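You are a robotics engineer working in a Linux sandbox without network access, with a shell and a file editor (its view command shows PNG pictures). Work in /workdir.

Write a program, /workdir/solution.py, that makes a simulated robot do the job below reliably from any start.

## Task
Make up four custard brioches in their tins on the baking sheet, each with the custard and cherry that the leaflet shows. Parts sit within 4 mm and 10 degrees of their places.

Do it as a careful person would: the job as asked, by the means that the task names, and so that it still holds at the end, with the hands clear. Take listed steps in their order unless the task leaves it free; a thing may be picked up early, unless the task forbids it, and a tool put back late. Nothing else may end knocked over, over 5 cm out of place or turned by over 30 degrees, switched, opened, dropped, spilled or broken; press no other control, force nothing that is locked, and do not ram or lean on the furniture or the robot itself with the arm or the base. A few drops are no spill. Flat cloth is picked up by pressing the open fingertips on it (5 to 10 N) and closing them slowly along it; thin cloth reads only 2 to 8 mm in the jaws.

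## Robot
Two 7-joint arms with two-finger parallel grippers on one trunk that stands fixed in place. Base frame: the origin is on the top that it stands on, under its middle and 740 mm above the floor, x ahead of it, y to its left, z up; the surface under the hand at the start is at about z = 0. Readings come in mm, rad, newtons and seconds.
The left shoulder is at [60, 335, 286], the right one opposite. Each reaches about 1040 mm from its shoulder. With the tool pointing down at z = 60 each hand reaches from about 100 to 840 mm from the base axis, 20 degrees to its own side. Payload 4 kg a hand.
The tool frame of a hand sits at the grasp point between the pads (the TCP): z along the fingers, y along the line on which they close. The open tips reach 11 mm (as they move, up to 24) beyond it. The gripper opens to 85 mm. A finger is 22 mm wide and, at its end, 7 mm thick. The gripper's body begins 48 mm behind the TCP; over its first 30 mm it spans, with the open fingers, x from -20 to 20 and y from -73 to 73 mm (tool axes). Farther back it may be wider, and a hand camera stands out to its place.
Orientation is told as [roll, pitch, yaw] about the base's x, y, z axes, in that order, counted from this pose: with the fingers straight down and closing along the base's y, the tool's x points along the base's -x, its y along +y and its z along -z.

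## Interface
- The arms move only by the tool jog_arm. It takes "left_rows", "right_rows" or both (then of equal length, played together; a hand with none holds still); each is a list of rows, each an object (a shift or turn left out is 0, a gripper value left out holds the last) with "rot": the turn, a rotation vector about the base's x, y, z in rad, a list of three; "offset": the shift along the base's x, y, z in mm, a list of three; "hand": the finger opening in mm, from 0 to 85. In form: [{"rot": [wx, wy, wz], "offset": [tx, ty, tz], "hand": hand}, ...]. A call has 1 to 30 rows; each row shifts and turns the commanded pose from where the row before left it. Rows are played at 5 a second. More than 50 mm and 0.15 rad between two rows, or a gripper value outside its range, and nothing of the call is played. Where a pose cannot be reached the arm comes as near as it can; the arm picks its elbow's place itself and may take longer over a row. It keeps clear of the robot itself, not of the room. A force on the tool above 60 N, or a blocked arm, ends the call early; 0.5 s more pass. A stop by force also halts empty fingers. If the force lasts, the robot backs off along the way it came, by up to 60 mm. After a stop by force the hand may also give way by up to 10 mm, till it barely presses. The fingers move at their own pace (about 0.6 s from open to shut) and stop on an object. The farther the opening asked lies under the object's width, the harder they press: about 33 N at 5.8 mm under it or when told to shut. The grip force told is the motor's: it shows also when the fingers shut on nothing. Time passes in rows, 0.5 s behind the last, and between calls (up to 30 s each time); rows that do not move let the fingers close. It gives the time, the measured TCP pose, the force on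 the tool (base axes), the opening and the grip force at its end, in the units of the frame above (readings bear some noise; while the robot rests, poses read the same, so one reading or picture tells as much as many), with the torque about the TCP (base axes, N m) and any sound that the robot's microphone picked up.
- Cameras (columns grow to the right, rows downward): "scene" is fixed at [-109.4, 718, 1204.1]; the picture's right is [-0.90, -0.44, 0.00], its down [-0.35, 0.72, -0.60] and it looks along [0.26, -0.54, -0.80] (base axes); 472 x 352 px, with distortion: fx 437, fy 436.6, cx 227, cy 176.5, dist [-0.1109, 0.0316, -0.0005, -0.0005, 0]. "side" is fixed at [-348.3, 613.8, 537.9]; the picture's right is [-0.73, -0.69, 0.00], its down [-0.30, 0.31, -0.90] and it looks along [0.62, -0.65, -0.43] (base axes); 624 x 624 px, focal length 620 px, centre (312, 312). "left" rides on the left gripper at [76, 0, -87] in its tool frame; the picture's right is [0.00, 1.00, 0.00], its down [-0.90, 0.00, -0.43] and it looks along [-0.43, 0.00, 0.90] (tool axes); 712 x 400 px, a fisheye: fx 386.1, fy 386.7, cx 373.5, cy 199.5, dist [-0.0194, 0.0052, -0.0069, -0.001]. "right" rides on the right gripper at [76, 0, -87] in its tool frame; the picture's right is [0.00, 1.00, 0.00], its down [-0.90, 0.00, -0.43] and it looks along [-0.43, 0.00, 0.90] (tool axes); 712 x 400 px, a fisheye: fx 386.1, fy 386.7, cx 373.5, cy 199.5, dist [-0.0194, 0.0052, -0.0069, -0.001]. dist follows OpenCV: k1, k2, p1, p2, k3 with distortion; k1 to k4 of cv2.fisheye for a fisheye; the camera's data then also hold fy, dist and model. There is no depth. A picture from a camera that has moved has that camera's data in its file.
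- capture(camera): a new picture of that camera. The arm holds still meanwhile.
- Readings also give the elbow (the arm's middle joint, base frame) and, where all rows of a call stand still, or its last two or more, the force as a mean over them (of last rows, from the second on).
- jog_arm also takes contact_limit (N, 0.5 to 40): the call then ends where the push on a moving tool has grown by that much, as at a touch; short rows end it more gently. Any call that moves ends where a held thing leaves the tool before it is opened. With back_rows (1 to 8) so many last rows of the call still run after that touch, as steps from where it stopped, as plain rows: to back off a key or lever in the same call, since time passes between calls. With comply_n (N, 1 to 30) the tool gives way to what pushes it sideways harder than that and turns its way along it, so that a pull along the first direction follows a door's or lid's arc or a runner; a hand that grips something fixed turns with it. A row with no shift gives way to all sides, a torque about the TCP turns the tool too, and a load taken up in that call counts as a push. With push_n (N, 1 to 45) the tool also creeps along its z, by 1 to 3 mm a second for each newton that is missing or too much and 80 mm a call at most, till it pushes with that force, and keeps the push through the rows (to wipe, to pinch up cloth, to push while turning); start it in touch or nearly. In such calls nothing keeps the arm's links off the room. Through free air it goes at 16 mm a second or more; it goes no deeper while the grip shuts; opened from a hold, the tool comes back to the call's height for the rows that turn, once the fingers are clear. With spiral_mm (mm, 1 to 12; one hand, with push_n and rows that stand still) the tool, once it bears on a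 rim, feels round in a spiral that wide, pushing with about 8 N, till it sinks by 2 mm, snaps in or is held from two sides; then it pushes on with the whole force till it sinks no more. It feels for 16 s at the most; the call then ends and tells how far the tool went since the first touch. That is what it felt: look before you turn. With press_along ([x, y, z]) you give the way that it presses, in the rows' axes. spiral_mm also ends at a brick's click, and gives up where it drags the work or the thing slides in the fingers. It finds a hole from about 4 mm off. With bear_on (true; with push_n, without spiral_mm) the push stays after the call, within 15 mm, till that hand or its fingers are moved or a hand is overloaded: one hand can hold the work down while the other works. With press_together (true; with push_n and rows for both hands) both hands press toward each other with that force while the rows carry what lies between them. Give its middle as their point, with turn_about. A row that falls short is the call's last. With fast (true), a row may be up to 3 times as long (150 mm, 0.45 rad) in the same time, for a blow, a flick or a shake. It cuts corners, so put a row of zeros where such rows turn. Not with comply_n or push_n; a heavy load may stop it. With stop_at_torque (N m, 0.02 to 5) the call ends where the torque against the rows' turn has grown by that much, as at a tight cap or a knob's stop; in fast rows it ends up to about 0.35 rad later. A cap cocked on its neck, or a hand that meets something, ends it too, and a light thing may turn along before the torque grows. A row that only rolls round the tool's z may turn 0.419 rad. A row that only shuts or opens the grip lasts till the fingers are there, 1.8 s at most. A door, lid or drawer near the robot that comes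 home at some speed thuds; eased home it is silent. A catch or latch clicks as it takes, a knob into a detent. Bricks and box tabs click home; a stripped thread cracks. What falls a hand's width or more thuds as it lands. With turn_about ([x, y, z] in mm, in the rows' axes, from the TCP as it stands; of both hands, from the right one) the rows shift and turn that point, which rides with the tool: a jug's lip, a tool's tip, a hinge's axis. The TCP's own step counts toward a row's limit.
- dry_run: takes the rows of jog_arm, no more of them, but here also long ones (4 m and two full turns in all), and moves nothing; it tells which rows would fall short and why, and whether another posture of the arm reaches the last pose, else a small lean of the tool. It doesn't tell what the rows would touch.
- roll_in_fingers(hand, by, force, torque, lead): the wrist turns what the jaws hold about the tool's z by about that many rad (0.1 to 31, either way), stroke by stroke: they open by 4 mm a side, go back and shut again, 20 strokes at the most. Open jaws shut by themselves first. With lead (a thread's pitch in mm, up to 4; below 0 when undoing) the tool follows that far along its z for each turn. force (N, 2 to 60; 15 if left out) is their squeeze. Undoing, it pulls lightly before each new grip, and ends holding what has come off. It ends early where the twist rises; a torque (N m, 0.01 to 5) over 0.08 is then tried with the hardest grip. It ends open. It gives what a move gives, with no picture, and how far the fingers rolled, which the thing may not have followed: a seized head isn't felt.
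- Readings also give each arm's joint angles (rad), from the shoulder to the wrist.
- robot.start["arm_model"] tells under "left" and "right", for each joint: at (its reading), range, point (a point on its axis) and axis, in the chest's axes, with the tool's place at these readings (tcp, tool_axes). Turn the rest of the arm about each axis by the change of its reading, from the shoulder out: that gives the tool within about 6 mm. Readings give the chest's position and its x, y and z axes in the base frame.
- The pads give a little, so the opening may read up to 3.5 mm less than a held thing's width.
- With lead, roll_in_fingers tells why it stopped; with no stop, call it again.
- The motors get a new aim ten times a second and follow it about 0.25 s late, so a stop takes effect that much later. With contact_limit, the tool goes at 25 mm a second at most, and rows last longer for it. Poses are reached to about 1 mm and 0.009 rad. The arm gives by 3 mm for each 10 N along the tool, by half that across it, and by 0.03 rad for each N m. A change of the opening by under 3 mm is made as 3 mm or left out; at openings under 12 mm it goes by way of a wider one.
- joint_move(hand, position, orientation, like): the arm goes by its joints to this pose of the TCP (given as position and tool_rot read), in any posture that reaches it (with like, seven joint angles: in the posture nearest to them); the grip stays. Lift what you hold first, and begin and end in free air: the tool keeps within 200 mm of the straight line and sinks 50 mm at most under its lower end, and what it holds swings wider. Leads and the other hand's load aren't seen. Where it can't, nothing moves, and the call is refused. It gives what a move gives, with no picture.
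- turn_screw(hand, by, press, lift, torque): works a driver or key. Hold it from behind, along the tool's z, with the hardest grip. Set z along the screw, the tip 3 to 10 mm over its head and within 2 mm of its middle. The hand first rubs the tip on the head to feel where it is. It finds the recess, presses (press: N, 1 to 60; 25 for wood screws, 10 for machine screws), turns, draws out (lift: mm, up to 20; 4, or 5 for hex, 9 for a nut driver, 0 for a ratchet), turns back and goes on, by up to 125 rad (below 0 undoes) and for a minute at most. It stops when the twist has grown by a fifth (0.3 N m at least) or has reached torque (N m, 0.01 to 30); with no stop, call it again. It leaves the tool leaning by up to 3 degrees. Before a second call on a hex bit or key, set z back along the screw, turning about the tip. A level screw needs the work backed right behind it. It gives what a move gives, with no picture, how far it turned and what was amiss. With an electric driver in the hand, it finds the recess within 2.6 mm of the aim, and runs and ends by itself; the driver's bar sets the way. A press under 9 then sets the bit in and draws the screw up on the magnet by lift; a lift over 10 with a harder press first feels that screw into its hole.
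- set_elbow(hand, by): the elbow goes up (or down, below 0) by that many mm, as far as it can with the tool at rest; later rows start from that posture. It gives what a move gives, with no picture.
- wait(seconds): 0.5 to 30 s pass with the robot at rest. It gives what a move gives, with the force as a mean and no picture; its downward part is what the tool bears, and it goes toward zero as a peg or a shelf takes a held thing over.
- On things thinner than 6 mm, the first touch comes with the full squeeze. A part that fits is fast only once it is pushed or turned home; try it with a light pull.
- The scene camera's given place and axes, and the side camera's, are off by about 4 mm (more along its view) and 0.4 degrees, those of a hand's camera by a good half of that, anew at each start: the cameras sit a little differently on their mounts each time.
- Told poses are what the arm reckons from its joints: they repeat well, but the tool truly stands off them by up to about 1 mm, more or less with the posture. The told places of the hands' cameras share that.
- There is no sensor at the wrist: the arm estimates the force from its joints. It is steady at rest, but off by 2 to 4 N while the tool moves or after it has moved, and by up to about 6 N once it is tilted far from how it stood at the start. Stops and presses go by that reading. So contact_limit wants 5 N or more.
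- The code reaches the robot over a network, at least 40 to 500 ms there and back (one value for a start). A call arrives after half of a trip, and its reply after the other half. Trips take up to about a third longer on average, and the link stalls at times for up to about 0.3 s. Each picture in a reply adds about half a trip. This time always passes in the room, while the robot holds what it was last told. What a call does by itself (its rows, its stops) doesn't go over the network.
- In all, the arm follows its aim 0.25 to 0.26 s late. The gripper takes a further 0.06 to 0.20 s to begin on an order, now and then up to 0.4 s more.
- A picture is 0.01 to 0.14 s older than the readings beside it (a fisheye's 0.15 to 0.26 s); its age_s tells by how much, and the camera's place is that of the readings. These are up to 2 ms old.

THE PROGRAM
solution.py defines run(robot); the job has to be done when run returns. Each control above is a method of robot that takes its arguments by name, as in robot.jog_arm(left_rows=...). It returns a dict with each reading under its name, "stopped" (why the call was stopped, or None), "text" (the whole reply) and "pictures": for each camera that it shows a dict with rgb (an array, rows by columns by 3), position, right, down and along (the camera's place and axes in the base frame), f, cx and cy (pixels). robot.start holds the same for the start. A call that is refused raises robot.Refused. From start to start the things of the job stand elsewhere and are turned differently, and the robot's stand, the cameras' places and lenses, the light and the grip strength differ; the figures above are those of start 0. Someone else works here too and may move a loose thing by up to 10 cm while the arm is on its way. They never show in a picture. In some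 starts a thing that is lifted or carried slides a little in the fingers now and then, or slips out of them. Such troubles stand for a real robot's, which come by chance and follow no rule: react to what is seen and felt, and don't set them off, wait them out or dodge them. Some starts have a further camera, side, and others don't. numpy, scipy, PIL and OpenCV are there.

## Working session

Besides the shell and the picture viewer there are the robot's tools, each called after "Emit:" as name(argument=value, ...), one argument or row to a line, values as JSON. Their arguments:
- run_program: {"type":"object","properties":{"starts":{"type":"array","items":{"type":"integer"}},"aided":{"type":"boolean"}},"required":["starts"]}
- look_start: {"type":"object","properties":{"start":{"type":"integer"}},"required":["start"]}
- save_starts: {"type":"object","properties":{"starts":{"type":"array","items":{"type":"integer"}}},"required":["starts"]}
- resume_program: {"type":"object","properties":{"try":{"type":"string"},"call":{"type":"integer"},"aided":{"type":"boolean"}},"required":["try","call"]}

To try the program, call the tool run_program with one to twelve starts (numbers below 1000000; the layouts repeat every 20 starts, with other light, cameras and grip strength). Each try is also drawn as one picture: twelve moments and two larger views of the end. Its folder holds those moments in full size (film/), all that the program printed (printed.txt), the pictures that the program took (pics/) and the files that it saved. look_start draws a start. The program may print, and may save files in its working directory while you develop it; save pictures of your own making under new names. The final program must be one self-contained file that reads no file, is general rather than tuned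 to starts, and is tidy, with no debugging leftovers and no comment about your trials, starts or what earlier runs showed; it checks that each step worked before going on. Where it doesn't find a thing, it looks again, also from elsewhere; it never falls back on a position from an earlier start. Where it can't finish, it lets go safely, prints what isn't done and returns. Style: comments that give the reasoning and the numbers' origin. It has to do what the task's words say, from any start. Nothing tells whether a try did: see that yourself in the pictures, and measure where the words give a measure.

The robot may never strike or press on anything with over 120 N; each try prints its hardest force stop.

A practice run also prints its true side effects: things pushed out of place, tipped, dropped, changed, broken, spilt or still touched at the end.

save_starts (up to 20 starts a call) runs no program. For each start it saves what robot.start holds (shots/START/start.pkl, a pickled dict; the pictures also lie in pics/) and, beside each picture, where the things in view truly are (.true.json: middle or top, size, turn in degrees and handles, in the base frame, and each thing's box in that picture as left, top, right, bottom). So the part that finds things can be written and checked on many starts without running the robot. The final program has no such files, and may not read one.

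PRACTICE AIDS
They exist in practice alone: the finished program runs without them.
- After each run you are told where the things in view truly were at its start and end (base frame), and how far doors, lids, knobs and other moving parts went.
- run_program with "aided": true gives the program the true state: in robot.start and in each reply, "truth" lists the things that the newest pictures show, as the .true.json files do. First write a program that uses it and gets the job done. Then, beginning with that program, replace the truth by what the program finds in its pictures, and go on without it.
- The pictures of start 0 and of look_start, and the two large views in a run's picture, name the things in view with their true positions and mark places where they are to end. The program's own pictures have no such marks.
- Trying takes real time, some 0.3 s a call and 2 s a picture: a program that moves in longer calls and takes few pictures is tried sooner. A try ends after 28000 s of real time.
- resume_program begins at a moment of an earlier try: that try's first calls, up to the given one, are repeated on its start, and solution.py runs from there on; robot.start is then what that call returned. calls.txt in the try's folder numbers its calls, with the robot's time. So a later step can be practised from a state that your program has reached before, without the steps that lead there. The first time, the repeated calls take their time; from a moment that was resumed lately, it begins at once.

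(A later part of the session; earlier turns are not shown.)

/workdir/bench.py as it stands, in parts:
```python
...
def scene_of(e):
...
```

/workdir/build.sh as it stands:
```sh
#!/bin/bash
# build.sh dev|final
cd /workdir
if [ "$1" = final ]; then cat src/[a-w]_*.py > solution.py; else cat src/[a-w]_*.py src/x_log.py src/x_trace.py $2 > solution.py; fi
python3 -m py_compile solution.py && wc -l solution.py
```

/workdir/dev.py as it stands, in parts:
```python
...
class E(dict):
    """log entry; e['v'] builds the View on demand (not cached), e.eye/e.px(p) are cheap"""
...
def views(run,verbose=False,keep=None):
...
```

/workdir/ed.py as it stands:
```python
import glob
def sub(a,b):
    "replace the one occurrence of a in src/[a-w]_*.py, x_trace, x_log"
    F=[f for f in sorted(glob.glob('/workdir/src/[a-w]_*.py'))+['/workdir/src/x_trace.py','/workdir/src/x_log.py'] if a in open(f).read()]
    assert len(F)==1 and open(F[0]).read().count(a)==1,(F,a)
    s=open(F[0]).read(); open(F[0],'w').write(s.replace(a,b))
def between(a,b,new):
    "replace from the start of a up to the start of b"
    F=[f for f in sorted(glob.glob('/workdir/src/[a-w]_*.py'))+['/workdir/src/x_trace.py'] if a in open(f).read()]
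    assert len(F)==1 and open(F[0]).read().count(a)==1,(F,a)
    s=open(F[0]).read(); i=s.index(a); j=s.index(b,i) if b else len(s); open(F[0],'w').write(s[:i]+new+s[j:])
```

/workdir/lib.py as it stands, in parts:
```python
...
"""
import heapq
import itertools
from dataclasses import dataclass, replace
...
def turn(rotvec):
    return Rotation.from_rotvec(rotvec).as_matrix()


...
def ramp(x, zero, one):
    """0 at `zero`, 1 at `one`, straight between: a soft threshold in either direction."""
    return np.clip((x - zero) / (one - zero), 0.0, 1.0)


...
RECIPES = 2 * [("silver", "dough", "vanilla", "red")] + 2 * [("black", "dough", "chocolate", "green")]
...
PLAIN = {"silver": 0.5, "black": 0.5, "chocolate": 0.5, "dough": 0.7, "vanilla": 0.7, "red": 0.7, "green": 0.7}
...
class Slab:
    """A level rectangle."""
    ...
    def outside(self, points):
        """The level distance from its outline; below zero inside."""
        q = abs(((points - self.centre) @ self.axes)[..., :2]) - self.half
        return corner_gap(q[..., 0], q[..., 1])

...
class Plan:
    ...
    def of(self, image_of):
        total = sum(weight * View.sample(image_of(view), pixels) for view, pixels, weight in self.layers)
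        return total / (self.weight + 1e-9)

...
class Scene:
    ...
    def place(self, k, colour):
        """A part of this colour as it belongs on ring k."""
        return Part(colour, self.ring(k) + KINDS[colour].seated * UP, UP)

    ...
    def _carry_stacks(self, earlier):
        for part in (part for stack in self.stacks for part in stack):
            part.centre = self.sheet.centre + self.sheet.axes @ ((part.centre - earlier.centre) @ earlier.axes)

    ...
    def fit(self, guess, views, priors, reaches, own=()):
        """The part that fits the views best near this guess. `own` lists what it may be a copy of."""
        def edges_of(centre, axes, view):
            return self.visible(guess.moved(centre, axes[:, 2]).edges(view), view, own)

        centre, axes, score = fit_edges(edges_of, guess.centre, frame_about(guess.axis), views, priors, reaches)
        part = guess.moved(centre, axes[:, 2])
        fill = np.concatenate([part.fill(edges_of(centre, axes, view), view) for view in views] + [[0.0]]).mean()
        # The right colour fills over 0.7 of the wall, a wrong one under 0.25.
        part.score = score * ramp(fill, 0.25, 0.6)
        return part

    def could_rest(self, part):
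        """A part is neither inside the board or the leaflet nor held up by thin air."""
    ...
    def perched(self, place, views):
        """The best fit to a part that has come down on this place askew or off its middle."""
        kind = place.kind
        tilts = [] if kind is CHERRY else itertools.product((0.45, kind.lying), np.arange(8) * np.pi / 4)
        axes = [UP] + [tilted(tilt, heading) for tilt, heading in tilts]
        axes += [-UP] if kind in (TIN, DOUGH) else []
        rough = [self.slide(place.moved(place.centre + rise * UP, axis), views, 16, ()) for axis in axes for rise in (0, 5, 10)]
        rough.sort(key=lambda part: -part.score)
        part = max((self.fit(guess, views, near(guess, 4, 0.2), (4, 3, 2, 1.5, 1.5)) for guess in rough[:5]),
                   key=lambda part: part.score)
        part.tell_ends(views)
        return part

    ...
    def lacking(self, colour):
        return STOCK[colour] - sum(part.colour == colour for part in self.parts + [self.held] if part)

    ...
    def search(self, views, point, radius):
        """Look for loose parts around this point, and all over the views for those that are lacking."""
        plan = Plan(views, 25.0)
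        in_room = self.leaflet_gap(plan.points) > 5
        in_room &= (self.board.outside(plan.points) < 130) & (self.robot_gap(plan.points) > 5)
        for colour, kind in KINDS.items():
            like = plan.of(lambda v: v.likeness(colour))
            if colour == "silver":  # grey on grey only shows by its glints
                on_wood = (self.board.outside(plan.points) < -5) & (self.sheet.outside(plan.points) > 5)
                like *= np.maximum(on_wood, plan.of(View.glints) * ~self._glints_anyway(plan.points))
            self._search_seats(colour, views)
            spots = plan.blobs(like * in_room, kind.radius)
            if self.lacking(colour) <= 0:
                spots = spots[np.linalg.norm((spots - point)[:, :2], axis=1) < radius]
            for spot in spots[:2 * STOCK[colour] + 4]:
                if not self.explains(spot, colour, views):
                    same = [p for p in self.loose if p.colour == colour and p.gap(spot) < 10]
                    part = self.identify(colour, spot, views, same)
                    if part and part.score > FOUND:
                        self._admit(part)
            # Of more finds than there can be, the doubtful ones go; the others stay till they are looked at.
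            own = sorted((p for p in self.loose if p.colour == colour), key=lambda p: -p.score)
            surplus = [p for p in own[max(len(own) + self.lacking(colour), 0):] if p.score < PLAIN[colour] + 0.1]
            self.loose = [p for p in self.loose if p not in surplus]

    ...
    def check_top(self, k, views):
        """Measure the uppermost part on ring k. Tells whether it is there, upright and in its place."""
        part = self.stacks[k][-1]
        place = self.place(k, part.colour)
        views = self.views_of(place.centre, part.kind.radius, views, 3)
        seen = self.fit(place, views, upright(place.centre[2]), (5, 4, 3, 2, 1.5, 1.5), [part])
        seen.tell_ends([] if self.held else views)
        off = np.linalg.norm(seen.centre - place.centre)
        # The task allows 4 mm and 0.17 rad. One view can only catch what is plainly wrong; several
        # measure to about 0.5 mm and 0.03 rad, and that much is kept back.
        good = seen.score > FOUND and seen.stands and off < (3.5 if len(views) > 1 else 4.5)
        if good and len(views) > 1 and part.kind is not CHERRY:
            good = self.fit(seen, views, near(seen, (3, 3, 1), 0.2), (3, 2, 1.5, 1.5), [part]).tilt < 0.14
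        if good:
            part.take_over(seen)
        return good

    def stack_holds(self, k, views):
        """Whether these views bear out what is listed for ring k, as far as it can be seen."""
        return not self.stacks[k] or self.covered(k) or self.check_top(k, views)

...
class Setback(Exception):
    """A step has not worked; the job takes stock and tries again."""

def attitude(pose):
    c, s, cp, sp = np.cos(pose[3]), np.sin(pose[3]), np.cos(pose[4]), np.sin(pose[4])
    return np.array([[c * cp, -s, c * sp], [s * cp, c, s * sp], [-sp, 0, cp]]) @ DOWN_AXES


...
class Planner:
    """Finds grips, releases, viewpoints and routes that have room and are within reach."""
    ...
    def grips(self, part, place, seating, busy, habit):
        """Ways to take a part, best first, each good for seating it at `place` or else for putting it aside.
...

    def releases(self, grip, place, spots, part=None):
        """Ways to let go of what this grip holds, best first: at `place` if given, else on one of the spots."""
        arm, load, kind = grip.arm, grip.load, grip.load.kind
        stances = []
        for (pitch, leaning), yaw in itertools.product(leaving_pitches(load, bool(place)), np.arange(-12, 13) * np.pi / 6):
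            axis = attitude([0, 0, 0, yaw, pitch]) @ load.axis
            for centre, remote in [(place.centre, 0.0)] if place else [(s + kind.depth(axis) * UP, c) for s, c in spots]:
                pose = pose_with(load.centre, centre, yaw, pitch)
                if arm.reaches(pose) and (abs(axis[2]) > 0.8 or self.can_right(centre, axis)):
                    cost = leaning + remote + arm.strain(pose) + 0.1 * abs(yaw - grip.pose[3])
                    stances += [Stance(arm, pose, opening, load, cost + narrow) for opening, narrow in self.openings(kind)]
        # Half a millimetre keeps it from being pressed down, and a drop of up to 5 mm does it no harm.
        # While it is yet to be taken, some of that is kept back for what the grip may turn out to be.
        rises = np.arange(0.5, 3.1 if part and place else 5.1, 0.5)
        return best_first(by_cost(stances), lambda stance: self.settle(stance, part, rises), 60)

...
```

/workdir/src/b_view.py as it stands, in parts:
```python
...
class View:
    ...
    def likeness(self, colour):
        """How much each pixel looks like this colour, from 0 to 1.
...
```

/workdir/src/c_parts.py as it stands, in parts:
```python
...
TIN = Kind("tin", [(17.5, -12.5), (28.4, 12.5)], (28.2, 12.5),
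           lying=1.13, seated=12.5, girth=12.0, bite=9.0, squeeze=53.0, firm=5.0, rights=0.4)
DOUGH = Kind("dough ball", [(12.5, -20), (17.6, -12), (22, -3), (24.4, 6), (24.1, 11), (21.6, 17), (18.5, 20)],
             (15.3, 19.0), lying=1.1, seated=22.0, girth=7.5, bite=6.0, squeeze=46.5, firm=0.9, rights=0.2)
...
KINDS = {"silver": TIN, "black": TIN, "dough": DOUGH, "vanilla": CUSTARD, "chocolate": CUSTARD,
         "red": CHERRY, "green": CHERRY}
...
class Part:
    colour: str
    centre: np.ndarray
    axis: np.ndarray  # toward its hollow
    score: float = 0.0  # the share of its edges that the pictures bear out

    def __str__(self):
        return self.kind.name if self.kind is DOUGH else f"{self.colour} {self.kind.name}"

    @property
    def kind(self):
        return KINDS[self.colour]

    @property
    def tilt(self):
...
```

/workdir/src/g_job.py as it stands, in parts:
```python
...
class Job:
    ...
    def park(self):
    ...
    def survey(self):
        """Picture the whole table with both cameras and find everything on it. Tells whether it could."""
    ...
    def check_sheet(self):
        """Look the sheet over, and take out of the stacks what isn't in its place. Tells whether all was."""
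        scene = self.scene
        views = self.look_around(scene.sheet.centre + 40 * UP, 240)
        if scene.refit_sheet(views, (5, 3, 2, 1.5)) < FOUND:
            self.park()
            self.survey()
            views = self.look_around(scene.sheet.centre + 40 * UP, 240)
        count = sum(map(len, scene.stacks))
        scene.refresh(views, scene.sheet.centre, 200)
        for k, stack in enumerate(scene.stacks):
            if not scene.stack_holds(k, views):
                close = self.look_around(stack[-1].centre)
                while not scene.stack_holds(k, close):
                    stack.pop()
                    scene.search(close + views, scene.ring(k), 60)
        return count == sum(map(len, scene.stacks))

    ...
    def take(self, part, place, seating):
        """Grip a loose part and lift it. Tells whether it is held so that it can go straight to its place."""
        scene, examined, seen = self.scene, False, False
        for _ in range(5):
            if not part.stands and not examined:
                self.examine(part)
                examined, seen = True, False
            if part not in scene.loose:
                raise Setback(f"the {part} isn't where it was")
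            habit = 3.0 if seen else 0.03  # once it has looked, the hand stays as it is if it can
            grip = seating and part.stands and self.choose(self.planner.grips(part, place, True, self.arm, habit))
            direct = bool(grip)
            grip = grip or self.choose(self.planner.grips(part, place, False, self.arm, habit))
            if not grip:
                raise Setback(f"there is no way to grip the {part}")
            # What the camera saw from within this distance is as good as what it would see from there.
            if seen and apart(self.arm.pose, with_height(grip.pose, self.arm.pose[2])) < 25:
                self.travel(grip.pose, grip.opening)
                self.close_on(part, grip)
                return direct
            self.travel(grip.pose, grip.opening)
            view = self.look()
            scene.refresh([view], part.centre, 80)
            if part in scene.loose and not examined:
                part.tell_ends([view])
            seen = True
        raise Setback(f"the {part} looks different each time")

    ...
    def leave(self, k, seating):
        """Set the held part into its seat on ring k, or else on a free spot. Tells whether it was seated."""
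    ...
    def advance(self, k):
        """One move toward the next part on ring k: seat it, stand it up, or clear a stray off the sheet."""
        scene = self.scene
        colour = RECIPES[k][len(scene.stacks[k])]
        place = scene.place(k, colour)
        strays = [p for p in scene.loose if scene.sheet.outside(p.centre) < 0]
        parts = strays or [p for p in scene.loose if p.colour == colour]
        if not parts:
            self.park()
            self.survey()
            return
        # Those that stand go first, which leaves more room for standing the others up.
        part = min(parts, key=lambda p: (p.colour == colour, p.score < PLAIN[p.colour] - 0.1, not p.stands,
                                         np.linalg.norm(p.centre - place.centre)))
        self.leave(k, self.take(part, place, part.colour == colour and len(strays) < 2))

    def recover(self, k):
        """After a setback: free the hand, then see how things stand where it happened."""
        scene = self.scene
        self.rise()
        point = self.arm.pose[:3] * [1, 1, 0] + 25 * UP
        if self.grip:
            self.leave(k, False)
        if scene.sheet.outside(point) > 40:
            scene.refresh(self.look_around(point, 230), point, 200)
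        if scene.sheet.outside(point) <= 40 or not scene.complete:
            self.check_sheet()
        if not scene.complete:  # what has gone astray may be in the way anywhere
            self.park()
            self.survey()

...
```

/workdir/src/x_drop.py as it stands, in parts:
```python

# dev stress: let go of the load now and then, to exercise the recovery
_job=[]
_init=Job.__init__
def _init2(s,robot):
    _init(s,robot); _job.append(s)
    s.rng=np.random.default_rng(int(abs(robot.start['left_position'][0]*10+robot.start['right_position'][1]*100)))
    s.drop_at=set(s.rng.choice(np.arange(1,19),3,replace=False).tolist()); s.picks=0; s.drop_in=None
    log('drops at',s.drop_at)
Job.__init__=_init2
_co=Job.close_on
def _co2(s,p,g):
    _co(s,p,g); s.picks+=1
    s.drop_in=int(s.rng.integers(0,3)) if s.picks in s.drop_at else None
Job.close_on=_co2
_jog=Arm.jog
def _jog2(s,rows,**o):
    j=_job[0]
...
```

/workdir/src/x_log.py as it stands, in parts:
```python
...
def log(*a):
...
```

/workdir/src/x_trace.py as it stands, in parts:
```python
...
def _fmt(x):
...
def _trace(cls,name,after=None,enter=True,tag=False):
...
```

```bash
cd /workdir && python3 - <<'E'
from ed import sub,between
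# upside-down fits have fewer edges to bear out
sub('''        part.score = score * ramp(fill, 0.25, 0.6)
''','''        part.score = score * ramp(fill, 0.25, 0.6)
        if part.kind in (TIN, DOUGH) and part.tilt > 2.5:
            part.score *= 0.8  # with no lip to bear out, this also fits the outline of an upright one
''')
sub('''for guess in rough[:5]),
                   key''','''for guess in [place] + rough[:5]),
                   key''')
sub('''        for colour, kind in KINDS.items():
            like = plan.of(lambda v: v.likeness(colour))
''','''        for colour, kind in KINDS.items():
            at_large = self.lacking(colour) + sum(p.colour == colour for p in self.loose)
            if at_large <= 0:
                self.loose = [p for p in self.loose if p.colour != colour]
                continue
            like = plan.of(lambda v: v.likeness(colour))
''')
sub('''own[max(len(own) + self.lacking(colour), 0):]''','''own[at_large:]''')
sub('''off < (3.5 if len(views) > 1 else 4.5)''','''off < (3.5 if len(views) > 1 else 5.5)''')
sub('''    def stack_holds(self, k, views):''','''    def adopt(self, k, views):
        """A part that has come down just where it is due counts as seated, if it passes the same check."""
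        stack = self.stacks[k]
        for part in [p for p in self.loose if (p.colour,) == RECIPES[k][len(stack):][:1] and p.stands]:
            if np.linalg.norm(part.centre - self.place(k, part.colour).centre) < 4 and len(views) > 1:
                self.loose.remove(part)
                stack.append(part)
                if not self.check_top(k, views):
                    self.loose.append(stack.pop())
                return

    def stack_holds(self, k, views):''')
sub('''        for k, stack in enumerate(scene.stacks):
            if not scene.stack_holds(k, views):''','''        for k, stack in enumerate(scene.stacks):
            scene.adopt(k, views)
            if not scene.stack_holds(k, views):''')
sub('''    score: float = 0.0  # the share of its edges that the pictures bear out
''','''    score: float = 0.0  # the share of its edges that the pictures bear out
    failures: int = 0  # how often no grip was found for it
''')
sub('''

def attitude(pose):''','''

class NoGrip(Setback):
    """The fingers can't get at a part as it lies."""


def attitude(pose):''')
sub('''raise Setback(f"there is no way to grip the {part}")''','''raise NoGrip(f"there is no way to grip the {part}")''')
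sub('''    def releases(self, grip, place, spots, part=None):''','''    def in_the_way(self, part, place, busy):
        """The nearest pile or loose part beside this one, if it could be gripped without those neighbours."""
        def gap(pile):
            return min(other.gap(part.centre) for other in pile) - part.kind.radius

        piles = [stack for stack in self.scene.stacks if stack] + [[p] for p in self.scene.loose if p is not part]
        piles = sorted((pile for pile in piles if gap(pile) < 45), key=gap)  # an open finger with its links
        cleared = copy.copy(self.scene)
        cleared.loose = [p for p in self.scene.parts if not any(p in pile for pile in piles)]
        cleared.stacks = []
        helps = piles and next(Planner(cleared, self.arms).grips(part, place, False, busy, 0.0), None)
        return piles[0] if helps else None

    def releases(self, grip, place, spots, part=None):''')
sub('''import heapq
''','''import copy
import heapq
''')
between('''        strays = [p for p in scene.loose if scene.sheet.outside(p.centre) < 0]''','''    def recover(self, k):''','''        strays = [p for p in scene.loose if scene.sheet.outside(p.centre) < 0 and p.failures < 2]
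        parts = strays or [p for p in scene.loose if p.colour == colour]
        if not parts:
            self.park()
            self.survey()
            return
        # Those that stand go first, which leaves more room for standing the others up.
        part = min(parts, key=lambda p: (p.colour == colour, p.failures, p.score < PLAIN[p.colour] - 0.1, not p.stands,
                                         np.linalg.norm(p.centre - place.centre)))
        try:
            direct = self.take(part, place, part.colour == colour and len(strays) < 2)
        except NoGrip:
            pile = self.planner.in_the_way(part, place, self.arm)
            if pile is None:
                part.failures += 1
                raise
            # Its neighbour is put aside, off the sheet again if need be, and comes back in its turn.
            neighbour = pile.pop()
            if neighbour not in scene.loose:
                scene.loose.append(neighbour)
            direct = self.take(neighbour, place, False)
        self.leave(k, direct)

''')
sub('''"""One move toward the next part on ring k: seat it, stand it up, or clear a stray off the sheet."""''','''"""One move toward the next part on ring k: seat it, stand it up, or clear something out of the way."""''')
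E
cat > t33.py <<'E'
from dev import *
from bench import scene_of
L=views('runs/021_start602');E=[e for e in L if 398<e['n']<=408];print([(e['n'],e['tag']) for e in E])
sc=scene_of(E[-1]);V=[e['v'] for e in E[-3:]]
d=[p for p in sc.loose if p.colour=='dough' and np.linalg.norm(p.centre[:2]-(396,-51))<8][0];sc.loose.remove(d)
p=sc.perched(sc.place(2,'dough'),V);print(p.centre,np.degrees(p.tilt),p.score)
E
python3 t33.py; cat t28.py
```

```text
[(402, 'check_sheet'), (405, 'check_sheet'), (408, 'check_sheet')]
[396.45338875 -51.90044965  39.17338772] 0.15950250543695607 0.8756964295478707
# offline: realistic tipped parts all round the board's edge
from t27 import *
CASES={'cus':('chocolate',np.pi/2,(15,34)),'cus-':('chocolate',-np.pi/2,(15,34)),'cusup':('chocolate',np.pi,(14,36)),'cus0':('chocolate',0,(14,30)),'tin':('black',1.13,(19,24)),'prop':('silver',None,(11,18)),'dough':('dough',1.1,(19,32))}
def case(name,n):
    rng=np.random.default_rng(n);colour,tilt,span=CASES[name];kind=KINDS[colour]
    runs=sorted(glob.glob('runs/007_start*'));run=runs[n%len(runs)]
    S=scene_of(run);layer=[TIN,DOUGH,CUSTARD,CHERRY].index(kind)
    S.loose=[p for p in S.loose if [TIN,DOUGH,CUSTARD,CHERRY].index(p.kind)>=layer]
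    for k in range(4): S.stacks[k]=[S.place(k,c) for c in RECIPES[k][:layer]]
    while True:
        c=np.array([rng.uniform(130,560),rng.uniform(-660,660),0]);o=S.board.outside(c)
        q=abs((c-S.board.centre)@S.board.axes)[:2]-S.board.half
        if not span[0]<o<span[1] or q.min()>-20 or S.sheet.outside(c)<45: continue
        t=np.radians(np.interp(o,(11,18),(32,23))) if tilt is None else tilt
        axis=np.cos(t)*UP+np.sin(t)*level(S.board.outward(c)+rng.normal(0,.07))
        c[2]=kind.depth(axis);part=Part(colour,c,axis,.8)
        if min(p.gap(c) for p in S.loose)>kind.radius+15 and S.leaflet_gap(part.cloud()).min()>3: break
    S.loose.append(part);R={};arms=[Arm(None,R,x) for x in('left','right')]
    return run,S,Planner(S,arms),arms,R,part,o
if __name__=='__main__':
  for name in sys.argv[2:]:
    bad=0;moves=[]
    for n in range(int(sys.argv[1])):
        run,S,P,arms,R,part,o=case(name,n);at=part.centre.round();az=np.degrees(heading_of(part.axis));lg=S.leaflet_gap(part.cloud()).min()
        out,ok=right(S,P,arms,R,part,S.place(2,part.colour));bad+=not ok;moves.append(len(out))
        if not ok: print('  ',n,run[-3:],at,'az%d'%az,'edge %.0f leaflet %.0f'%(o,lg),out[:3],flush=True)
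    print(name,'bad',bad,'moves',np.bincount(moves),flush=True)
```

```bash
cd /workdir && cat >> src/x_drop.py <<'E'
_adv=Job.advance
def _adv2(s,k):
    if not hasattr(s,'shift_at'): s.shift_at=int(s.rng.integers(1,7)) if s.rng.random()<0.3 else -1
    if s.picks==s.shift_at:
        s.shift_at=-1; old=s.scene.sheet; s.scene.sheet=Slab(old.centre+[-20,35,0],old.heading+0.05,old.half); s.scene._carry_stacks(old); log('      FAKE SHIFT')
    return _adv(s,k)
Job.advance=_adv2
E
cat >> src/x_trace.py <<'E'
_trace(Planner,'in_the_way',lambda s,r,*a:'pile '+str(r and _fmt(r[-1])),enter=False)
E
sed -i 's/int(s.rng.integers(0,3)) if s.picks/int(s.rng.choice([0,1,1])) if s.picks/' src/x_drop.py
./build.sh dev src/x_drop.py
```

```text
2067 solution.py
```

Emit:
run_program(
  starts=[602,603,626,627,628,629,632,633],
  aided=true,
)

```text
start 602: the program ran to its end; ended at 1084 s after 785 calls; force stops 0; side effects: none; picture: runs/022_start602/film.png
truly, at the start (base frame, mm): ringed baking sheet middle [345.0, -100.0, 19.0], turned -90.0 degrees; silver fluted tin middle [249.0, 268.0, 25.0], turned -27.0 degrees; hollowed dough ball middle [366.0, 386.0, 22.0], turned 118.0 degrees; set vanilla custard middle [490.0, -73.0, 23.0], turned -18.0 degrees; red candied cherry middle [300.0, -280.0, 21.0], turned -90.0 degrees; silver fluted tin middle [167.0, -39.0, 19.0], turned 109.0 degrees; hollowed dough ball middle [498.0, 194.0, 32.0], turned -5.0 degrees; set vanilla custard middle [509.0, -375.0, 23.0], turned 72.0 degrees; red candied cherry middle [240.0, -345.0, 21.0], turned -90.0 degrees; black fluted tin middle [237.0, 85.0, 25.0], turned -62.0 degrees; hollowed dough ball middle [303.0, -547.0, 32.0], turned -106.0 degrees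; set chocolate custard middle [372.0, -331.0, 23.0], turned -130.0 degrees; green candied cherry middle [240.0, -280.0, 21.0], turned -90.0 degrees; black fluted tin middle [397.0, 275.0, 25.0], turned 139.0 degrees; hollowed dough ball middle [220.0, -494.0, 32.0], turned -79.0 degrees; set chocolate custard middle [183.0, -305.0, 23.0], turned 46.0 degrees
truly, at the end (base frame, mm): ringed baking sheet middle [345.0, -100.0, 19.0], turned -90.0 degrees; silver fluted tin middle [295.0, -52.0, 29.0], turned -27.0 degrees; hollowed dough ball middle [295.0, -150.0, 39.0], turned 75.0 degrees; set vanilla custard middle [295.0, -50.0, 58.0], turned -16.0 degrees; red candied cherry middle [295.0, -49.0, 72.0], turned -90.0 degrees; silver fluted tin middle [395.0, -150.0, 29.0], turned 113.0 degrees; hollowed dough ball middle [295.0, -51.0, 39.0], turned -8.0 degrees; set vanilla custard middle [396.0, -150.0, 58.0], turned 73.0 degrees; red candied cherry middle [396.0, -150.0, 72.0], turned -59.0 degrees; black fluted tin middle [393.0, -49.0, 29.0], turned -60.0 degrees; hollowed dough ball middle [394.0, -49.0, 39.0], turned -102.0 degrees; set chocolate custard middle [394.0, -50.0, 58.0], turned -105.0 degrees; green candied cherry middle [394.0, -50.0, 72.0], turned -90.0 degrees; black fluted tin middle [294.0, -149.0, 29.0], turned 138.0 degrees; hollowed dough ball middle [396.0, -149.0, 39.0], turned -64.0 degrees; set chocolate custard middle [294.0, -151.0, 58.0], turned 1.0 degrees
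Taking stock: the part has slipped out of the fingers.
Taking stock: the part has slipped out of the fingers.
Taking stock: the part has slipped out of the fingers.
All four brioches are made up.

start 603: the program ran to its end; ended at 980 s after 869 calls; force stops 0; side effects: none; picture: runs/022_start603/film.png
truly, at the start (base frame, mm): ringed baking sheet middle [345.0, 100.0, 19.0], turned -90.0 degrees; silver fluted tin middle [167.0, 114.0, 19.0], turned -17.0 degrees; hollowed dough ball middle [324.0, 424.0, 32.0], turned 101.0 degrees; set vanilla custard middle [493.0, 51.0, 23.0], turned -129.0 degrees; red candied cherry middle [300.0, -80.0, 21.0], turned -90.0 degrees; silver fluted tin middle [297.0, 540.0, 25.0], turned 170.0 degrees; hollowed dough ball middle [207.0, 261.0, 32.0], turned 137.0 degrees; set vanilla custard middle [367.0, -193.0, 23.0], turned 2.0 degrees; red candied cherry middle [240.0, -145.0, 21.0], turned -90.0 degrees; black fluted tin middle [324.0, 257.0, 25.0], turned 96.0 degrees; hollowed dough ball middle [452.0, -310.0, 32.0], turned 25.0 degrees; set chocolate custard middle [249.0, -220.0, 23.0], turned 114.0 degrees; green candied cherry middle [240.0, -80.0, 21.0], turned -90.0 degrees; black fluted tin middle [460.0, 407.0, 25.0], turned -52.0 degrees; hollowed dough ball middle [465.0, -147.0, 32.0], turned -8.0 degrees; set chocolate custard middle [454.0, -211.0, 23.0], turned 105.0 degrees
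truly, at the end (base frame, mm): ringed baking sheet middle [345.0, 100.0, 19.0], turned -90.0 degrees; silver fluted tin middle [395.0, 49.0, 29.0], turned -16.0 degrees; hollowed dough ball middle [396.0, 149.0, 39.0], turned 103.0 degrees; set vanilla custard middle [295.0, 149.0, 58.0], turned -128.0 degrees; red candied cherry middle [295.0, 149.0, 72.0], turned -90.0 degrees; silver fluted tin middle [295.0, 149.0, 29.0], turned 169.0 degrees; hollowed dough ball middle [296.0, 150.0, 39.0], turned 135.0 degrees; set vanilla custard middle [395.0, 50.0, 58.0], turned 2.0 degrees; red candied cherry middle [395.0, 50.0, 72.0], turned -91.0 degrees; black fluted tin middle [396.0, 149.0, 29.0], turned 97.0 degrees; hollowed dough ball middle [296.0, 49.0, 39.0], turned 24.0 degrees; set chocolate custard middle [396.0, 149.0, 58.0], turned 47.0 degrees; green candied cherry middle [396.0, 149.0, 72.0], turned -89.0 degrees; black fluted tin middle [295.0, 50.0, 29.0], turned -51.0 degrees; hollowed dough ball middle [395.0, 50.0, 39.0], turned -9.0 degrees; set chocolate custard middle [296.0, 49.0, 58.0], turned -173.0 degrees
Taking stock: the part has slipped out of the fingers.
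Taking stock: the silver tin isn't where it was.
Taking stock: the chocolate custard isn't where it was.
Taking stock: the part has slipped out of the fingers.
Taking stock: the part has slipped out of the fingers.
All four brioches are made up.

start 626: the program ran to its end; ended at 1190 s after 964 calls; force stops 0; side effects: none; picture: runs/022_start626/film.png
truly, at the start (base frame, mm): ringed baking sheet middle [345.0, -200.0, 19.0], turned -90.0 degrees; silver fluted tin middle [224.0, 78.0, 25.0], turned 1.0 degrees; hollowed dough ball middle [420.0, 3.0, 32.0], turned -103.0 degrees; set vanilla custard middle [491.0, -334.0, 23.0], turned 106.0 degrees; red candied cherry middle [300.0, -380.0, 21.0], turned -90.0 degrees; silver fluted tin middle [316.0, 109.0, 25.0], turned -99.0 degrees; hollowed dough ball middle [490.0, 49.0, 32.0], turned -91.0 degrees; set vanilla custard middle [388.0, -519.0, 23.0], turned 164.0 degrees; red candied cherry middle [240.0, -445.0, 21.0], turned -90.0 degrees; black fluted tin middle [402.0, 164.0, 25.0], turned 173.0 degrees; hollowed dough ball middle [297.0, -656.0, 32.0], turned 153.0 degrees; set chocolate custard middle [163.0, -326.0, 13.0], turned -90.0 degrees; green candied cherry middle [240.0, -380.0, 21.0], turned -90.0 degrees; black fluted tin middle [402.0, 281.0, 20.0], turned -9.0 degrees; hollowed dough ball middle [403.0, -659.0, 32.0], turned 81.0 degrees; set chocolate custard middle [502.0, -471.0, 23.0], turned -46.0 degrees
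truly, at the end (base frame, mm): ringed baking sheet middle [345.0, -200.0, 19.0], turned -90.0 degrees; silver fluted tin middle [295.0, -150.0, 29.0], turned 0.0 degrees; hollowed dough ball middle [296.0, -149.0, 39.0], turned -104.0 degrees; set vanilla custard middle [296.0, -149.0, 58.0], turned 107.0 degrees; red candied cherry middle [296.0, -150.0, 72.0], turned -90.0 degrees; silver fluted tin middle [395.0, -250.0, 29.0], turned -100.0 degrees; hollowed dough ball middle [396.0, -249.0, 39.0], turned -91.0 degrees; set vanilla custard middle [396.0, -250.0, 58.0], turned 166.0 degrees; red candied cherry middle [396.0, -250.0, 72.0], turned -91.0 degrees; black fluted tin middle [396.0, -150.0, 29.0], turned 172.0 degrees; hollowed dough ball middle [296.0, -249.0, 39.0], turned 157.0 degrees; set chocolate custard middle [295.0, -251.0, 58.0], turned -75.0 degrees; green candied cherry middle [396.0, -149.0, 72.0], turned -59.0 degrees; black fluted tin middle [294.0, -250.0, 29.0], turned -75.0 degrees; hollowed dough ball middle [397.0, -150.0, 39.0], turned 80.0 degrees; set chocolate custard middle [396.0, -149.0, 58.0], turned -45.0 degrees
Taking stock: the arm didn't get there.
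Taking stock: the silver tin isn't where it was.
Taking stock: the seat for the black tin isn't as it was.
Taking stock: the part has slipped out of the fingers.
Taking stock: the part has slipped out of the fingers.
All four brioches are made up.

start 627: the program ran to its end; ended at 1492 s after 1506 calls; force stops 0; side effects: none; picture: runs/022_start627/film.png
truly, at the start (base frame, mm): ringed baking sheet middle [345.0, -200.0, 19.0], turned -90.0 degrees; silver fluted tin middle [234.0, 258.0, 25.0], turned 163.0 degrees; hollowed dough ball middle [243.0, -32.0, 32.0], turned -74.0 degrees; set vanilla custard middle [485.0, -400.0, 23.0], turned 177.0 degrees; red candied cherry middle [300.0, -380.0, 21.0], turned -90.0 degrees; silver fluted tin middle [470.0, 225.0, 25.0], turned -27.0 degrees; hollowed dough ball middle [509.0, 136.0, 32.0], turned 180.0 degrees; set vanilla custard middle [467.0, -611.0, 23.0], turned -169.0 degrees; red candied cherry middle [240.0, -445.0, 21.0], turned -90.0 degrees; black fluted tin middle [455.0, 42.0, 25.0], turned 93.0 degrees; hollowed dough ball middle [306.0, -536.0, 32.0], turned -19.0 degrees; set chocolate custard middle [343.0, -651.0, 23.0], turned -105.0 degrees; green candied cherry middle [240.0, -380.0, 21.0], turned -90.0 degrees; black fluted tin middle [168.0, -164.0, 19.0], turned -18.0 degrees; hollowed dough ball middle [363.0, -462.0, 32.0], turned 172.0 degrees; set chocolate custard middle [165.0, -431.0, 11.0], turned -12.0 degrees
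truly, at the end (base frame, mm): ringed baking sheet middle [345.0, -200.0, 19.0], turned -90.0 degrees; silver fluted tin middle [296.0, -149.0, 29.0], turned 113.0 degrees; hollowed dough ball middle [296.0, -150.0, 45.0], turned -74.0 degrees; set vanilla custard middle [295.0, -152.0, 64.0], turned 173.0 degrees; red candied cherry middle [300.0, -380.0, 21.0], turned -90.0 degrees; silver fluted tin middle [296.0, -149.0, 34.0], turned -78.0 degrees; hollowed dough ball middle [395.0, -149.0, 39.0], turned 180.0 degrees; set vanilla custard middle [467.0, -611.0, 23.0], turned -169.0 degrees; red candied cherry middle [240.0, -445.0, 21.0], turned -90.0 degrees; black fluted tin middle [394.0, -150.0, 29.0], turned 93.0 degrees; hollowed dough ball middle [306.0, -536.0, 32.0], turned -19.0 degrees; set chocolate custard middle [296.0, -250.0, 58.0], turned -74.0 degrees; green candied cherry middle [240.0, -380.0, 21.0], turned -90.0 degrees; black fluted tin middle [296.0, -249.0, 29.0], turned -15.0 degrees; hollowed dough ball middle [296.0, -249.0, 39.0], turned 171.0 degrees; set chocolate custard middle [395.0, -150.0, 58.0], turned -13.0 degrees
ing stock: the dough ball met something on its way down.
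Taking stock: the dough ball met something on its way down.
Taking stock: the dough ball doesn't sit right.
Taking stock: the vanilla custard met something on its way down.
Taking stock: the vanilla custard met something on its way down.
Taking stock: the vanilla custard met something on its way down.
Taking stock: the vanilla custard doesn't sit right.
Taking stock: the part has slipped out of the fingers.
Taking stock: there is nowhere to put the chocolate custard.
Taking stock: there is nowhere to put the chocolate custard.
Taking stock: there is nowhere to put the chocolate custard.
Taking stock: there is nowhere to put the chocolate custard.
Taking stock: there is nowhere to put the chocolate custard.
Taking stock: there is nowhere to put the chocolate custard.
Taking stock: there is nowhere to put the chocolate custard.
Taking stock: there is nowhere to put the chocolate custard.
Taking stock: there is nowhere to put the chocolate custard.
Taking stock: there is nowhere to put the chocolate custard.
Taking stock: there is nowhere to put the chocolate custard.
Taking stock: there is nowhere to put the chocolate custard.
Taking stock: there is nowhere to put the chocolate custard.
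Taking stock: there is nowhere to put the chocolate custard.
Taking stock: there is nowhere to put the chocolate custard.
Taking stock: there is nowhere to put the chocolate custard.
Taking stock: there is nowhere to put the chocolate custard.
Taking stock: there is nowhere to put the chocolate custard.
Taking stock: there is nowhere to put the chocolate custard.
Taking stock: there is nowhere to put the chocolate custard.
Taking stock: there is nowhere to put the chocolate custard.
Taking stock: there is nowhere to put the chocolate custard.
Taking stock: there is nowhere to put the chocolate custard.
Taking stock: there is nowhere to put the chocolate custard.
Taking stock: there is nowhere to put the chocolate custard.
Taking stock: there is nowhere to put the chocolate custard.
Taking stock: there is nowhere to put the chocolate custard.
Taking stock: there is nowhere to put the chocolate custard.
Taking stock: there is nowhere to put the chocolate custard.
Taking stock: there is nowhere to put the chocolate custard.
Not done: red cherry on ring 1, silver tin on ring 2, dough ball on ring 2, vanilla custard on ring 2, red cherry on ring 2, green cherry on ring 3, chocolate custard on ring 4, green cherry on ring 4.

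start 628: the program ran to its end; ended at 1154 s after 808 calls; force stops 0; side effects: none; picture: runs/022_start628/film.png
truly, at the start (base frame, mm): ringed baking sheet middle [338.0, -151.0, 19.0], turned -90.0 degrees; silver fluted tin middle [230.0, 61.0, 25.0], turned -99.0 degrees; hollowed dough ball middle [485.0, 161.0, 32.0], turned 139.0 degrees; set vanilla custard middle [455.0, -368.0, 23.0], turned 25.0 degrees; red candied cherry middle [293.0, -331.0, 21.0], turned -90.0 degrees; silver fluted tin middle [354.0, 152.0, 25.0], turned 124.0 degrees; hollowed dough ball middle [224.0, 235.0, 32.0], turned 18.0 degrees; set vanilla custard middle [489.0, -415.0, 23.0], turned -111.0 degrees; red candied cherry middle [233.0, -395.0, 21.0], turned -90.0 degrees; black fluted tin middle [154.0, -19.0, 21.0], turned -37.0 degrees; hollowed dough ball middle [339.0, -636.0, 22.0], turned -176.0 degrees; set chocolate custard middle [439.0, -550.0, 23.0], turned 35.0 degrees; green candied cherry middle [233.0, -330.0, 21.0], turned -90.0 degrees; black fluted tin middle [453.0, 265.0, 25.0], turned -72.0 degrees; hollowed dough ball middle [244.0, -486.0, 32.0], turned 123.0 degrees; set chocolate custard middle [374.0, -424.0, 23.0], turned 14.0 degrees
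truly, at the end (base frame, mm): ringed baking sheet middle [338.0, -151.0, 19.0], turned -90.0 degrees; silver fluted tin middle [289.0, -100.0, 29.0], turned -100.0 degrees; hollowed dough ball middle [290.0, -99.0, 39.0], turned 138.0 degrees; set vanilla custard middle [289.0, -99.0, 58.0], turned 25.0 degrees; red candied cherry middle [290.0, -99.0, 72.0], turned -91.0 degrees; silver fluted tin middle [387.0, -201.0, 29.0], turned 125.0 degrees; hollowed dough ball middle [388.0, -100.0, 39.0], turned 17.0 degrees; set vanilla custard middle [387.0, -201.0, 58.0], turned -110.0 degrees; red candied cherry middle [388.0, -200.0, 72.0], turned -92.0 degrees; black fluted tin middle [288.0, -200.0, 29.0], turned -1.0 degrees; hollowed dough ball middle [288.0, -200.0, 39.0], turned -105.0 degrees; set chocolate custard middle [288.0, -200.0, 58.0], turned 50.0 degrees; green candied cherry middle [387.0, -101.0, 72.0], turned -90.0 degrees; black fluted tin middle [389.0, -100.0, 29.0], turned -74.0 degrees; hollowed dough ball middle [388.0, -201.0, 39.0], turned 123.0 degrees; set chocolate custard middle [387.0, -101.0, 58.0], turned 14.0 degrees
Taking stock: the silver tin isn't where it was.
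Taking stock: the seat for the black tin isn't as it was.
Taking stock: the part has slipped out of the fingers.
Taking stock: the part has slipped out of the fingers.
Taking stock: the part has slipped out of the fingers.
All four brioches are made up.

start 629: the program ran to its end; ended at 940 s after 868 calls; force stops 0; side effects: none; picture: runs/022_start629/film.png
truly, at the start (base frame, mm): ringed baking sheet middle [345.0, -50.0, 19.0], turned -90.0 degrees; silver fluted tin middle [189.0, 278.0, 25.0], turned 94.0 degrees; hollowed dough ball middle [323.0, 139.0, 32.0], turned -56.0 degrees; set vanilla custard middle [445.0, -230.0, 23.0], turned -90.0 degrees; red candied cherry middle [300.0, -230.0, 21.0], turned -90.0 degrees; silver fluted tin middle [281.0, 424.0, 19.0], turned -97.0 degrees; hollowed dough ball middle [298.0, 249.0, 32.0], turned 18.0 degrees; set vanilla custard middle [373.0, -469.0, 23.0], turned -33.0 degrees; red candied cherry middle [240.0, -295.0, 21.0], turned -90.0 degrees; black fluted tin middle [287.0, 331.0, 25.0], turned -92.0 degrees; hollowed dough ball middle [220.0, -391.0, 32.0], turned 0.0 degrees; set chocolate custard middle [410.0, -523.0, 11.0], turned -6.0 degrees; green candied cherry middle [240.0, -230.0, 21.0], turned -90.0 degrees; black fluted tin middle [163.0, 102.0, 18.0], turned -166.0 degrees; hollowed dough ball middle [186.0, -216.0, 32.0], turned 108.0 degrees; set chocolate custard middle [428.0, -323.0, 23.0], turned 2.0 degrees
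truly, at the end (base frame, mm): ringed baking sheet middle [345.0, -50.0, 19.0], turned -90.0 degrees; silver fluted tin middle [296.0, 0.0, 29.0], turned 94.0 degrees; hollowed dough ball middle [295.0, 0.0, 39.0], turned -51.0 degrees; set vanilla custard middle [295.0, 1.0, 58.0], turned -90.0 degrees; red candied cherry middle [295.0, 1.0, 72.0], turned -90.0 degrees; silver fluted tin middle [395.0, -100.0, 29.0], turned -96.0 degrees; hollowed dough ball middle [396.0, -1.0, 39.0], turned 15.0 degrees; set vanilla custard middle [395.0, -101.0, 58.0], turned -33.0 degrees; red candied cherry middle [395.0, -101.0, 72.0], turned -90.0 degrees; black fluted tin middle [395.0, 0.0, 29.0], turned -91.0 degrees; hollowed dough ball middle [294.0, -100.0, 39.0], turned -2.0 degrees; set chocolate custard middle [293.0, -99.0, 58.0], turned 27.0 degrees; green candied cherry middle [395.0, 0.0, 72.0], turned -89.0 degrees; black fluted tin middle [295.0, -100.0, 29.0], turned -171.0 degrees; hollowed dough ball middle [394.0, -101.0, 39.0], turned 105.0 degrees; set chocolate custard middle [395.0, 0.0, 58.0], turned 3.0 degrees
Taking stock: the arm didn't get there.
Taking stock: the part has slipped out of the fingers.
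Taking stock: the part has slipped out of the fingers.
Taking stock: the seat for the black tin isn't as it was.
Taking stock: the black tin isn't where it was.
Taking stock: the part has slipped out of the fingers.
All four brioches are made up.

start 632: the program ran to its end; ended at 813 s after 756 calls; force stops 0; side effects: none; picture: runs/022_start632/film.png
truly, at the start (base frame, mm): ringed baking sheet middle [331.0, -68.0, 19.0], turned -90.0 degrees; silver fluted tin middle [337.0, 219.0, 25.0], turned 32.0 degrees; hollowed dough ball middle [422.0, 333.0, 32.0], turned 156.0 degrees; set vanilla custard middle [488.0, -89.0, 23.0], turned -83.0 degrees; red candied cherry middle [287.0, -248.0, 21.0], turned -90.0 degrees; silver fluted tin middle [185.0, 282.0, 25.0], turned 62.0 degrees; hollowed dough ball middle [291.0, 356.0, 32.0], turned 23.0 degrees; set vanilla custard middle [369.0, -545.0, 11.0], turned -3.0 degrees; red candied cherry middle [228.0, -314.0, 21.0], turned -90.0 degrees; black fluted tin middle [266.0, 96.0, 25.0], turned -80.0 degrees; hollowed dough ball middle [370.0, -403.0, 32.0], turned 12.0 degrees; set chocolate custard middle [341.0, -482.0, 23.0], turned -162.0 degrees; green candied cherry middle [227.0, -249.0, 21.0], turned -90.0 degrees; black fluted tin middle [468.0, 225.0, 25.0], turned 167.0 degrees; hollowed dough ball middle [227.0, -432.0, 32.0], turned -81.0 degrees; set chocolate custard middle [480.0, -410.0, 23.0], turned -160.0 degrees
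truly, at the end (base frame, mm): ringed baking sheet middle [331.0, -68.0, 19.0], turned -90.0 degrees; silver fluted tin middle [281.0, -19.0, 29.0], turned 32.0 degrees; hollowed dough ball middle [382.0, -18.0, 39.0], turned 157.0 degrees; set vanilla custard middle [281.0, -18.0, 58.0], turned -82.0 degrees; red candied cherry middle [281.0, -18.0, 72.0], turned -91.0 degrees; silver fluted tin middle [382.0, -119.0, 29.0], turned 62.0 degrees; hollowed dough ball middle [282.0, -19.0, 39.0], turned 16.0 degrees; set vanilla custard middle [384.0, -119.0, 58.0], turned 27.0 degrees; red candied cherry middle [384.0, -119.0, 72.0], turned -77.0 degrees; black fluted tin middle [381.0, -18.0, 29.0], turned -76.0 degrees; hollowed dough ball middle [383.0, -119.0, 39.0], turned 15.0 degrees; set chocolate custard middle [282.0, -118.0, 58.0], turned -161.0 degrees; green candied cherry middle [381.0, -19.0, 73.0], turned -24.0 degrees; black fluted tin middle [282.0, -119.0, 29.0], turned 166.0 degrees; hollowed dough ball middle [283.0, -120.0, 39.0], turned -75.0 degrees; set chocolate custard middle [381.0, -18.0, 58.0], turned -159.0 degrees
Taking stock: the black tin isn't where it was.
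Taking stock: the part has slipped out of the fingers.
Taking stock: the part has slipped out of the fingers.
Taking stock: the part has slipped out of the fingers.
Taking stock: the part has slipped out of the fingers.
Taking stock: the part has slipped out of the fingers.
All four brioches are made up.

start 633: the program ran to its end; ended at 1576 s after 1335 calls; force stops 0; side effects: none; picture: runs/022_start633/film.png
truly, at the start (base frame, mm): ringed baking sheet middle [345.0, -100.0, 19.0], turned -90.0 degrees; silver fluted tin middle [337.0, 358.0, 25.0], turned 126.0 degrees; hollowed dough ball middle [447.0, 391.0, 22.0], turned 4.0 degrees; set vanilla custard middle [475.0, -260.0, 23.0], turned -114.0 degrees; red candied cherry middle [300.0, -280.0, 21.0], turned -90.0 degrees; silver fluted tin middle [315.0, 81.0, 25.0], turned 44.0 degrees; hollowed dough ball middle [211.0, 224.0, 32.0], turned -36.0 degrees; set vanilla custard middle [506.0, -444.0, 23.0], turned -113.0 degrees; red candied cherry middle [240.0, -345.0, 21.0], turned -90.0 degrees; black fluted tin middle [212.0, 316.0, 25.0], turned 63.0 degrees; hollowed dough ball middle [406.0, -591.0, 22.0], turned -58.0 degrees; set chocolate custard middle [165.0, -367.0, 13.0], turned 96.0 degrees; green candied cherry middle [240.0, -280.0, 21.0], turned -90.0 degrees; black fluted tin middle [457.0, 258.0, 25.0], turned 89.0 degrees; hollowed dough ball middle [150.0, -289.0, 22.0], turned -146.0 degrees; set chocolate custard middle [392.0, -416.0, 23.0], turned 34.0 degrees
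truly, at the end (base frame, mm): ringed baking sheet middle [345.0, -100.0, 19.0], turned -90.0 degrees; silver fluted tin middle [294.0, -50.0, 33.0], turned 136.0 degrees; hollowed dough ball middle [447.0, 391.0, 22.0], turned 4.0 degrees; set vanilla custard middle [294.0, -48.0, 62.0], turned -98.0 degrees; red candied cherry middle [294.0, -48.0, 77.0], turned -94.0 degrees; silver fluted tin middle [294.0, -50.0, 29.0], turned 46.0 degrees; hollowed dough ball middle [293.0, -50.0, 43.0], turned -38.0 degrees; set vanilla custard middle [356.0, 94.0, 23.0], turned -94.0 degrees; red candied cherry middle [240.0, -345.0, 21.0], turned -90.0 degrees; black fluted tin middle [295.0, -149.0, 29.0], turned 92.0 degrees; hollowed dough ball middle [296.0, -149.0, 39.0], turned -75.0 degrees; set chocolate custard middle [296.0, -150.0, 58.0], turned -15.0 degrees; green candied cherry middle [396.0, -50.0, 73.0], turned -91.0 degrees; black fluted tin middle [397.0, -50.0, 29.0], turned 89.0 degrees; hollowed dough ball middle [397.0, -50.0, 39.0], turned 165.0 degrees; set chocolate custard middle [396.0, -50.0, 58.0], turned 35.0 degrees
Taking stock: the part has slipped out of the fingers.
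Taking stock: the silver tin isn't where it was.
Taking stock: the silver tin isn't where it was.
Taking stock: the silver tin isn't where it was.
Taking stock: the silver tin isn't where it was.
Taking stock: the part has slipped out of the fingers.
Taking stock: the dough ball isn't where it was.
Taking stock: the seat for the dough ball isn't as it was.
Taking stock: the seat for the dough ball isn't as it was.
Taking stock: the seat for the dough ball isn't as it was.
Taking stock: the seat for the dough ball isn't as it was.
Taking stock: the seat for the dough ball isn't as it was.
Taking stock: the arm didn't get there.
Taking stock: the part has slipped out of the fingers.
Not done: dough ball on ring 2, vanilla custard on ring 2, red cherry on ring 2.
```

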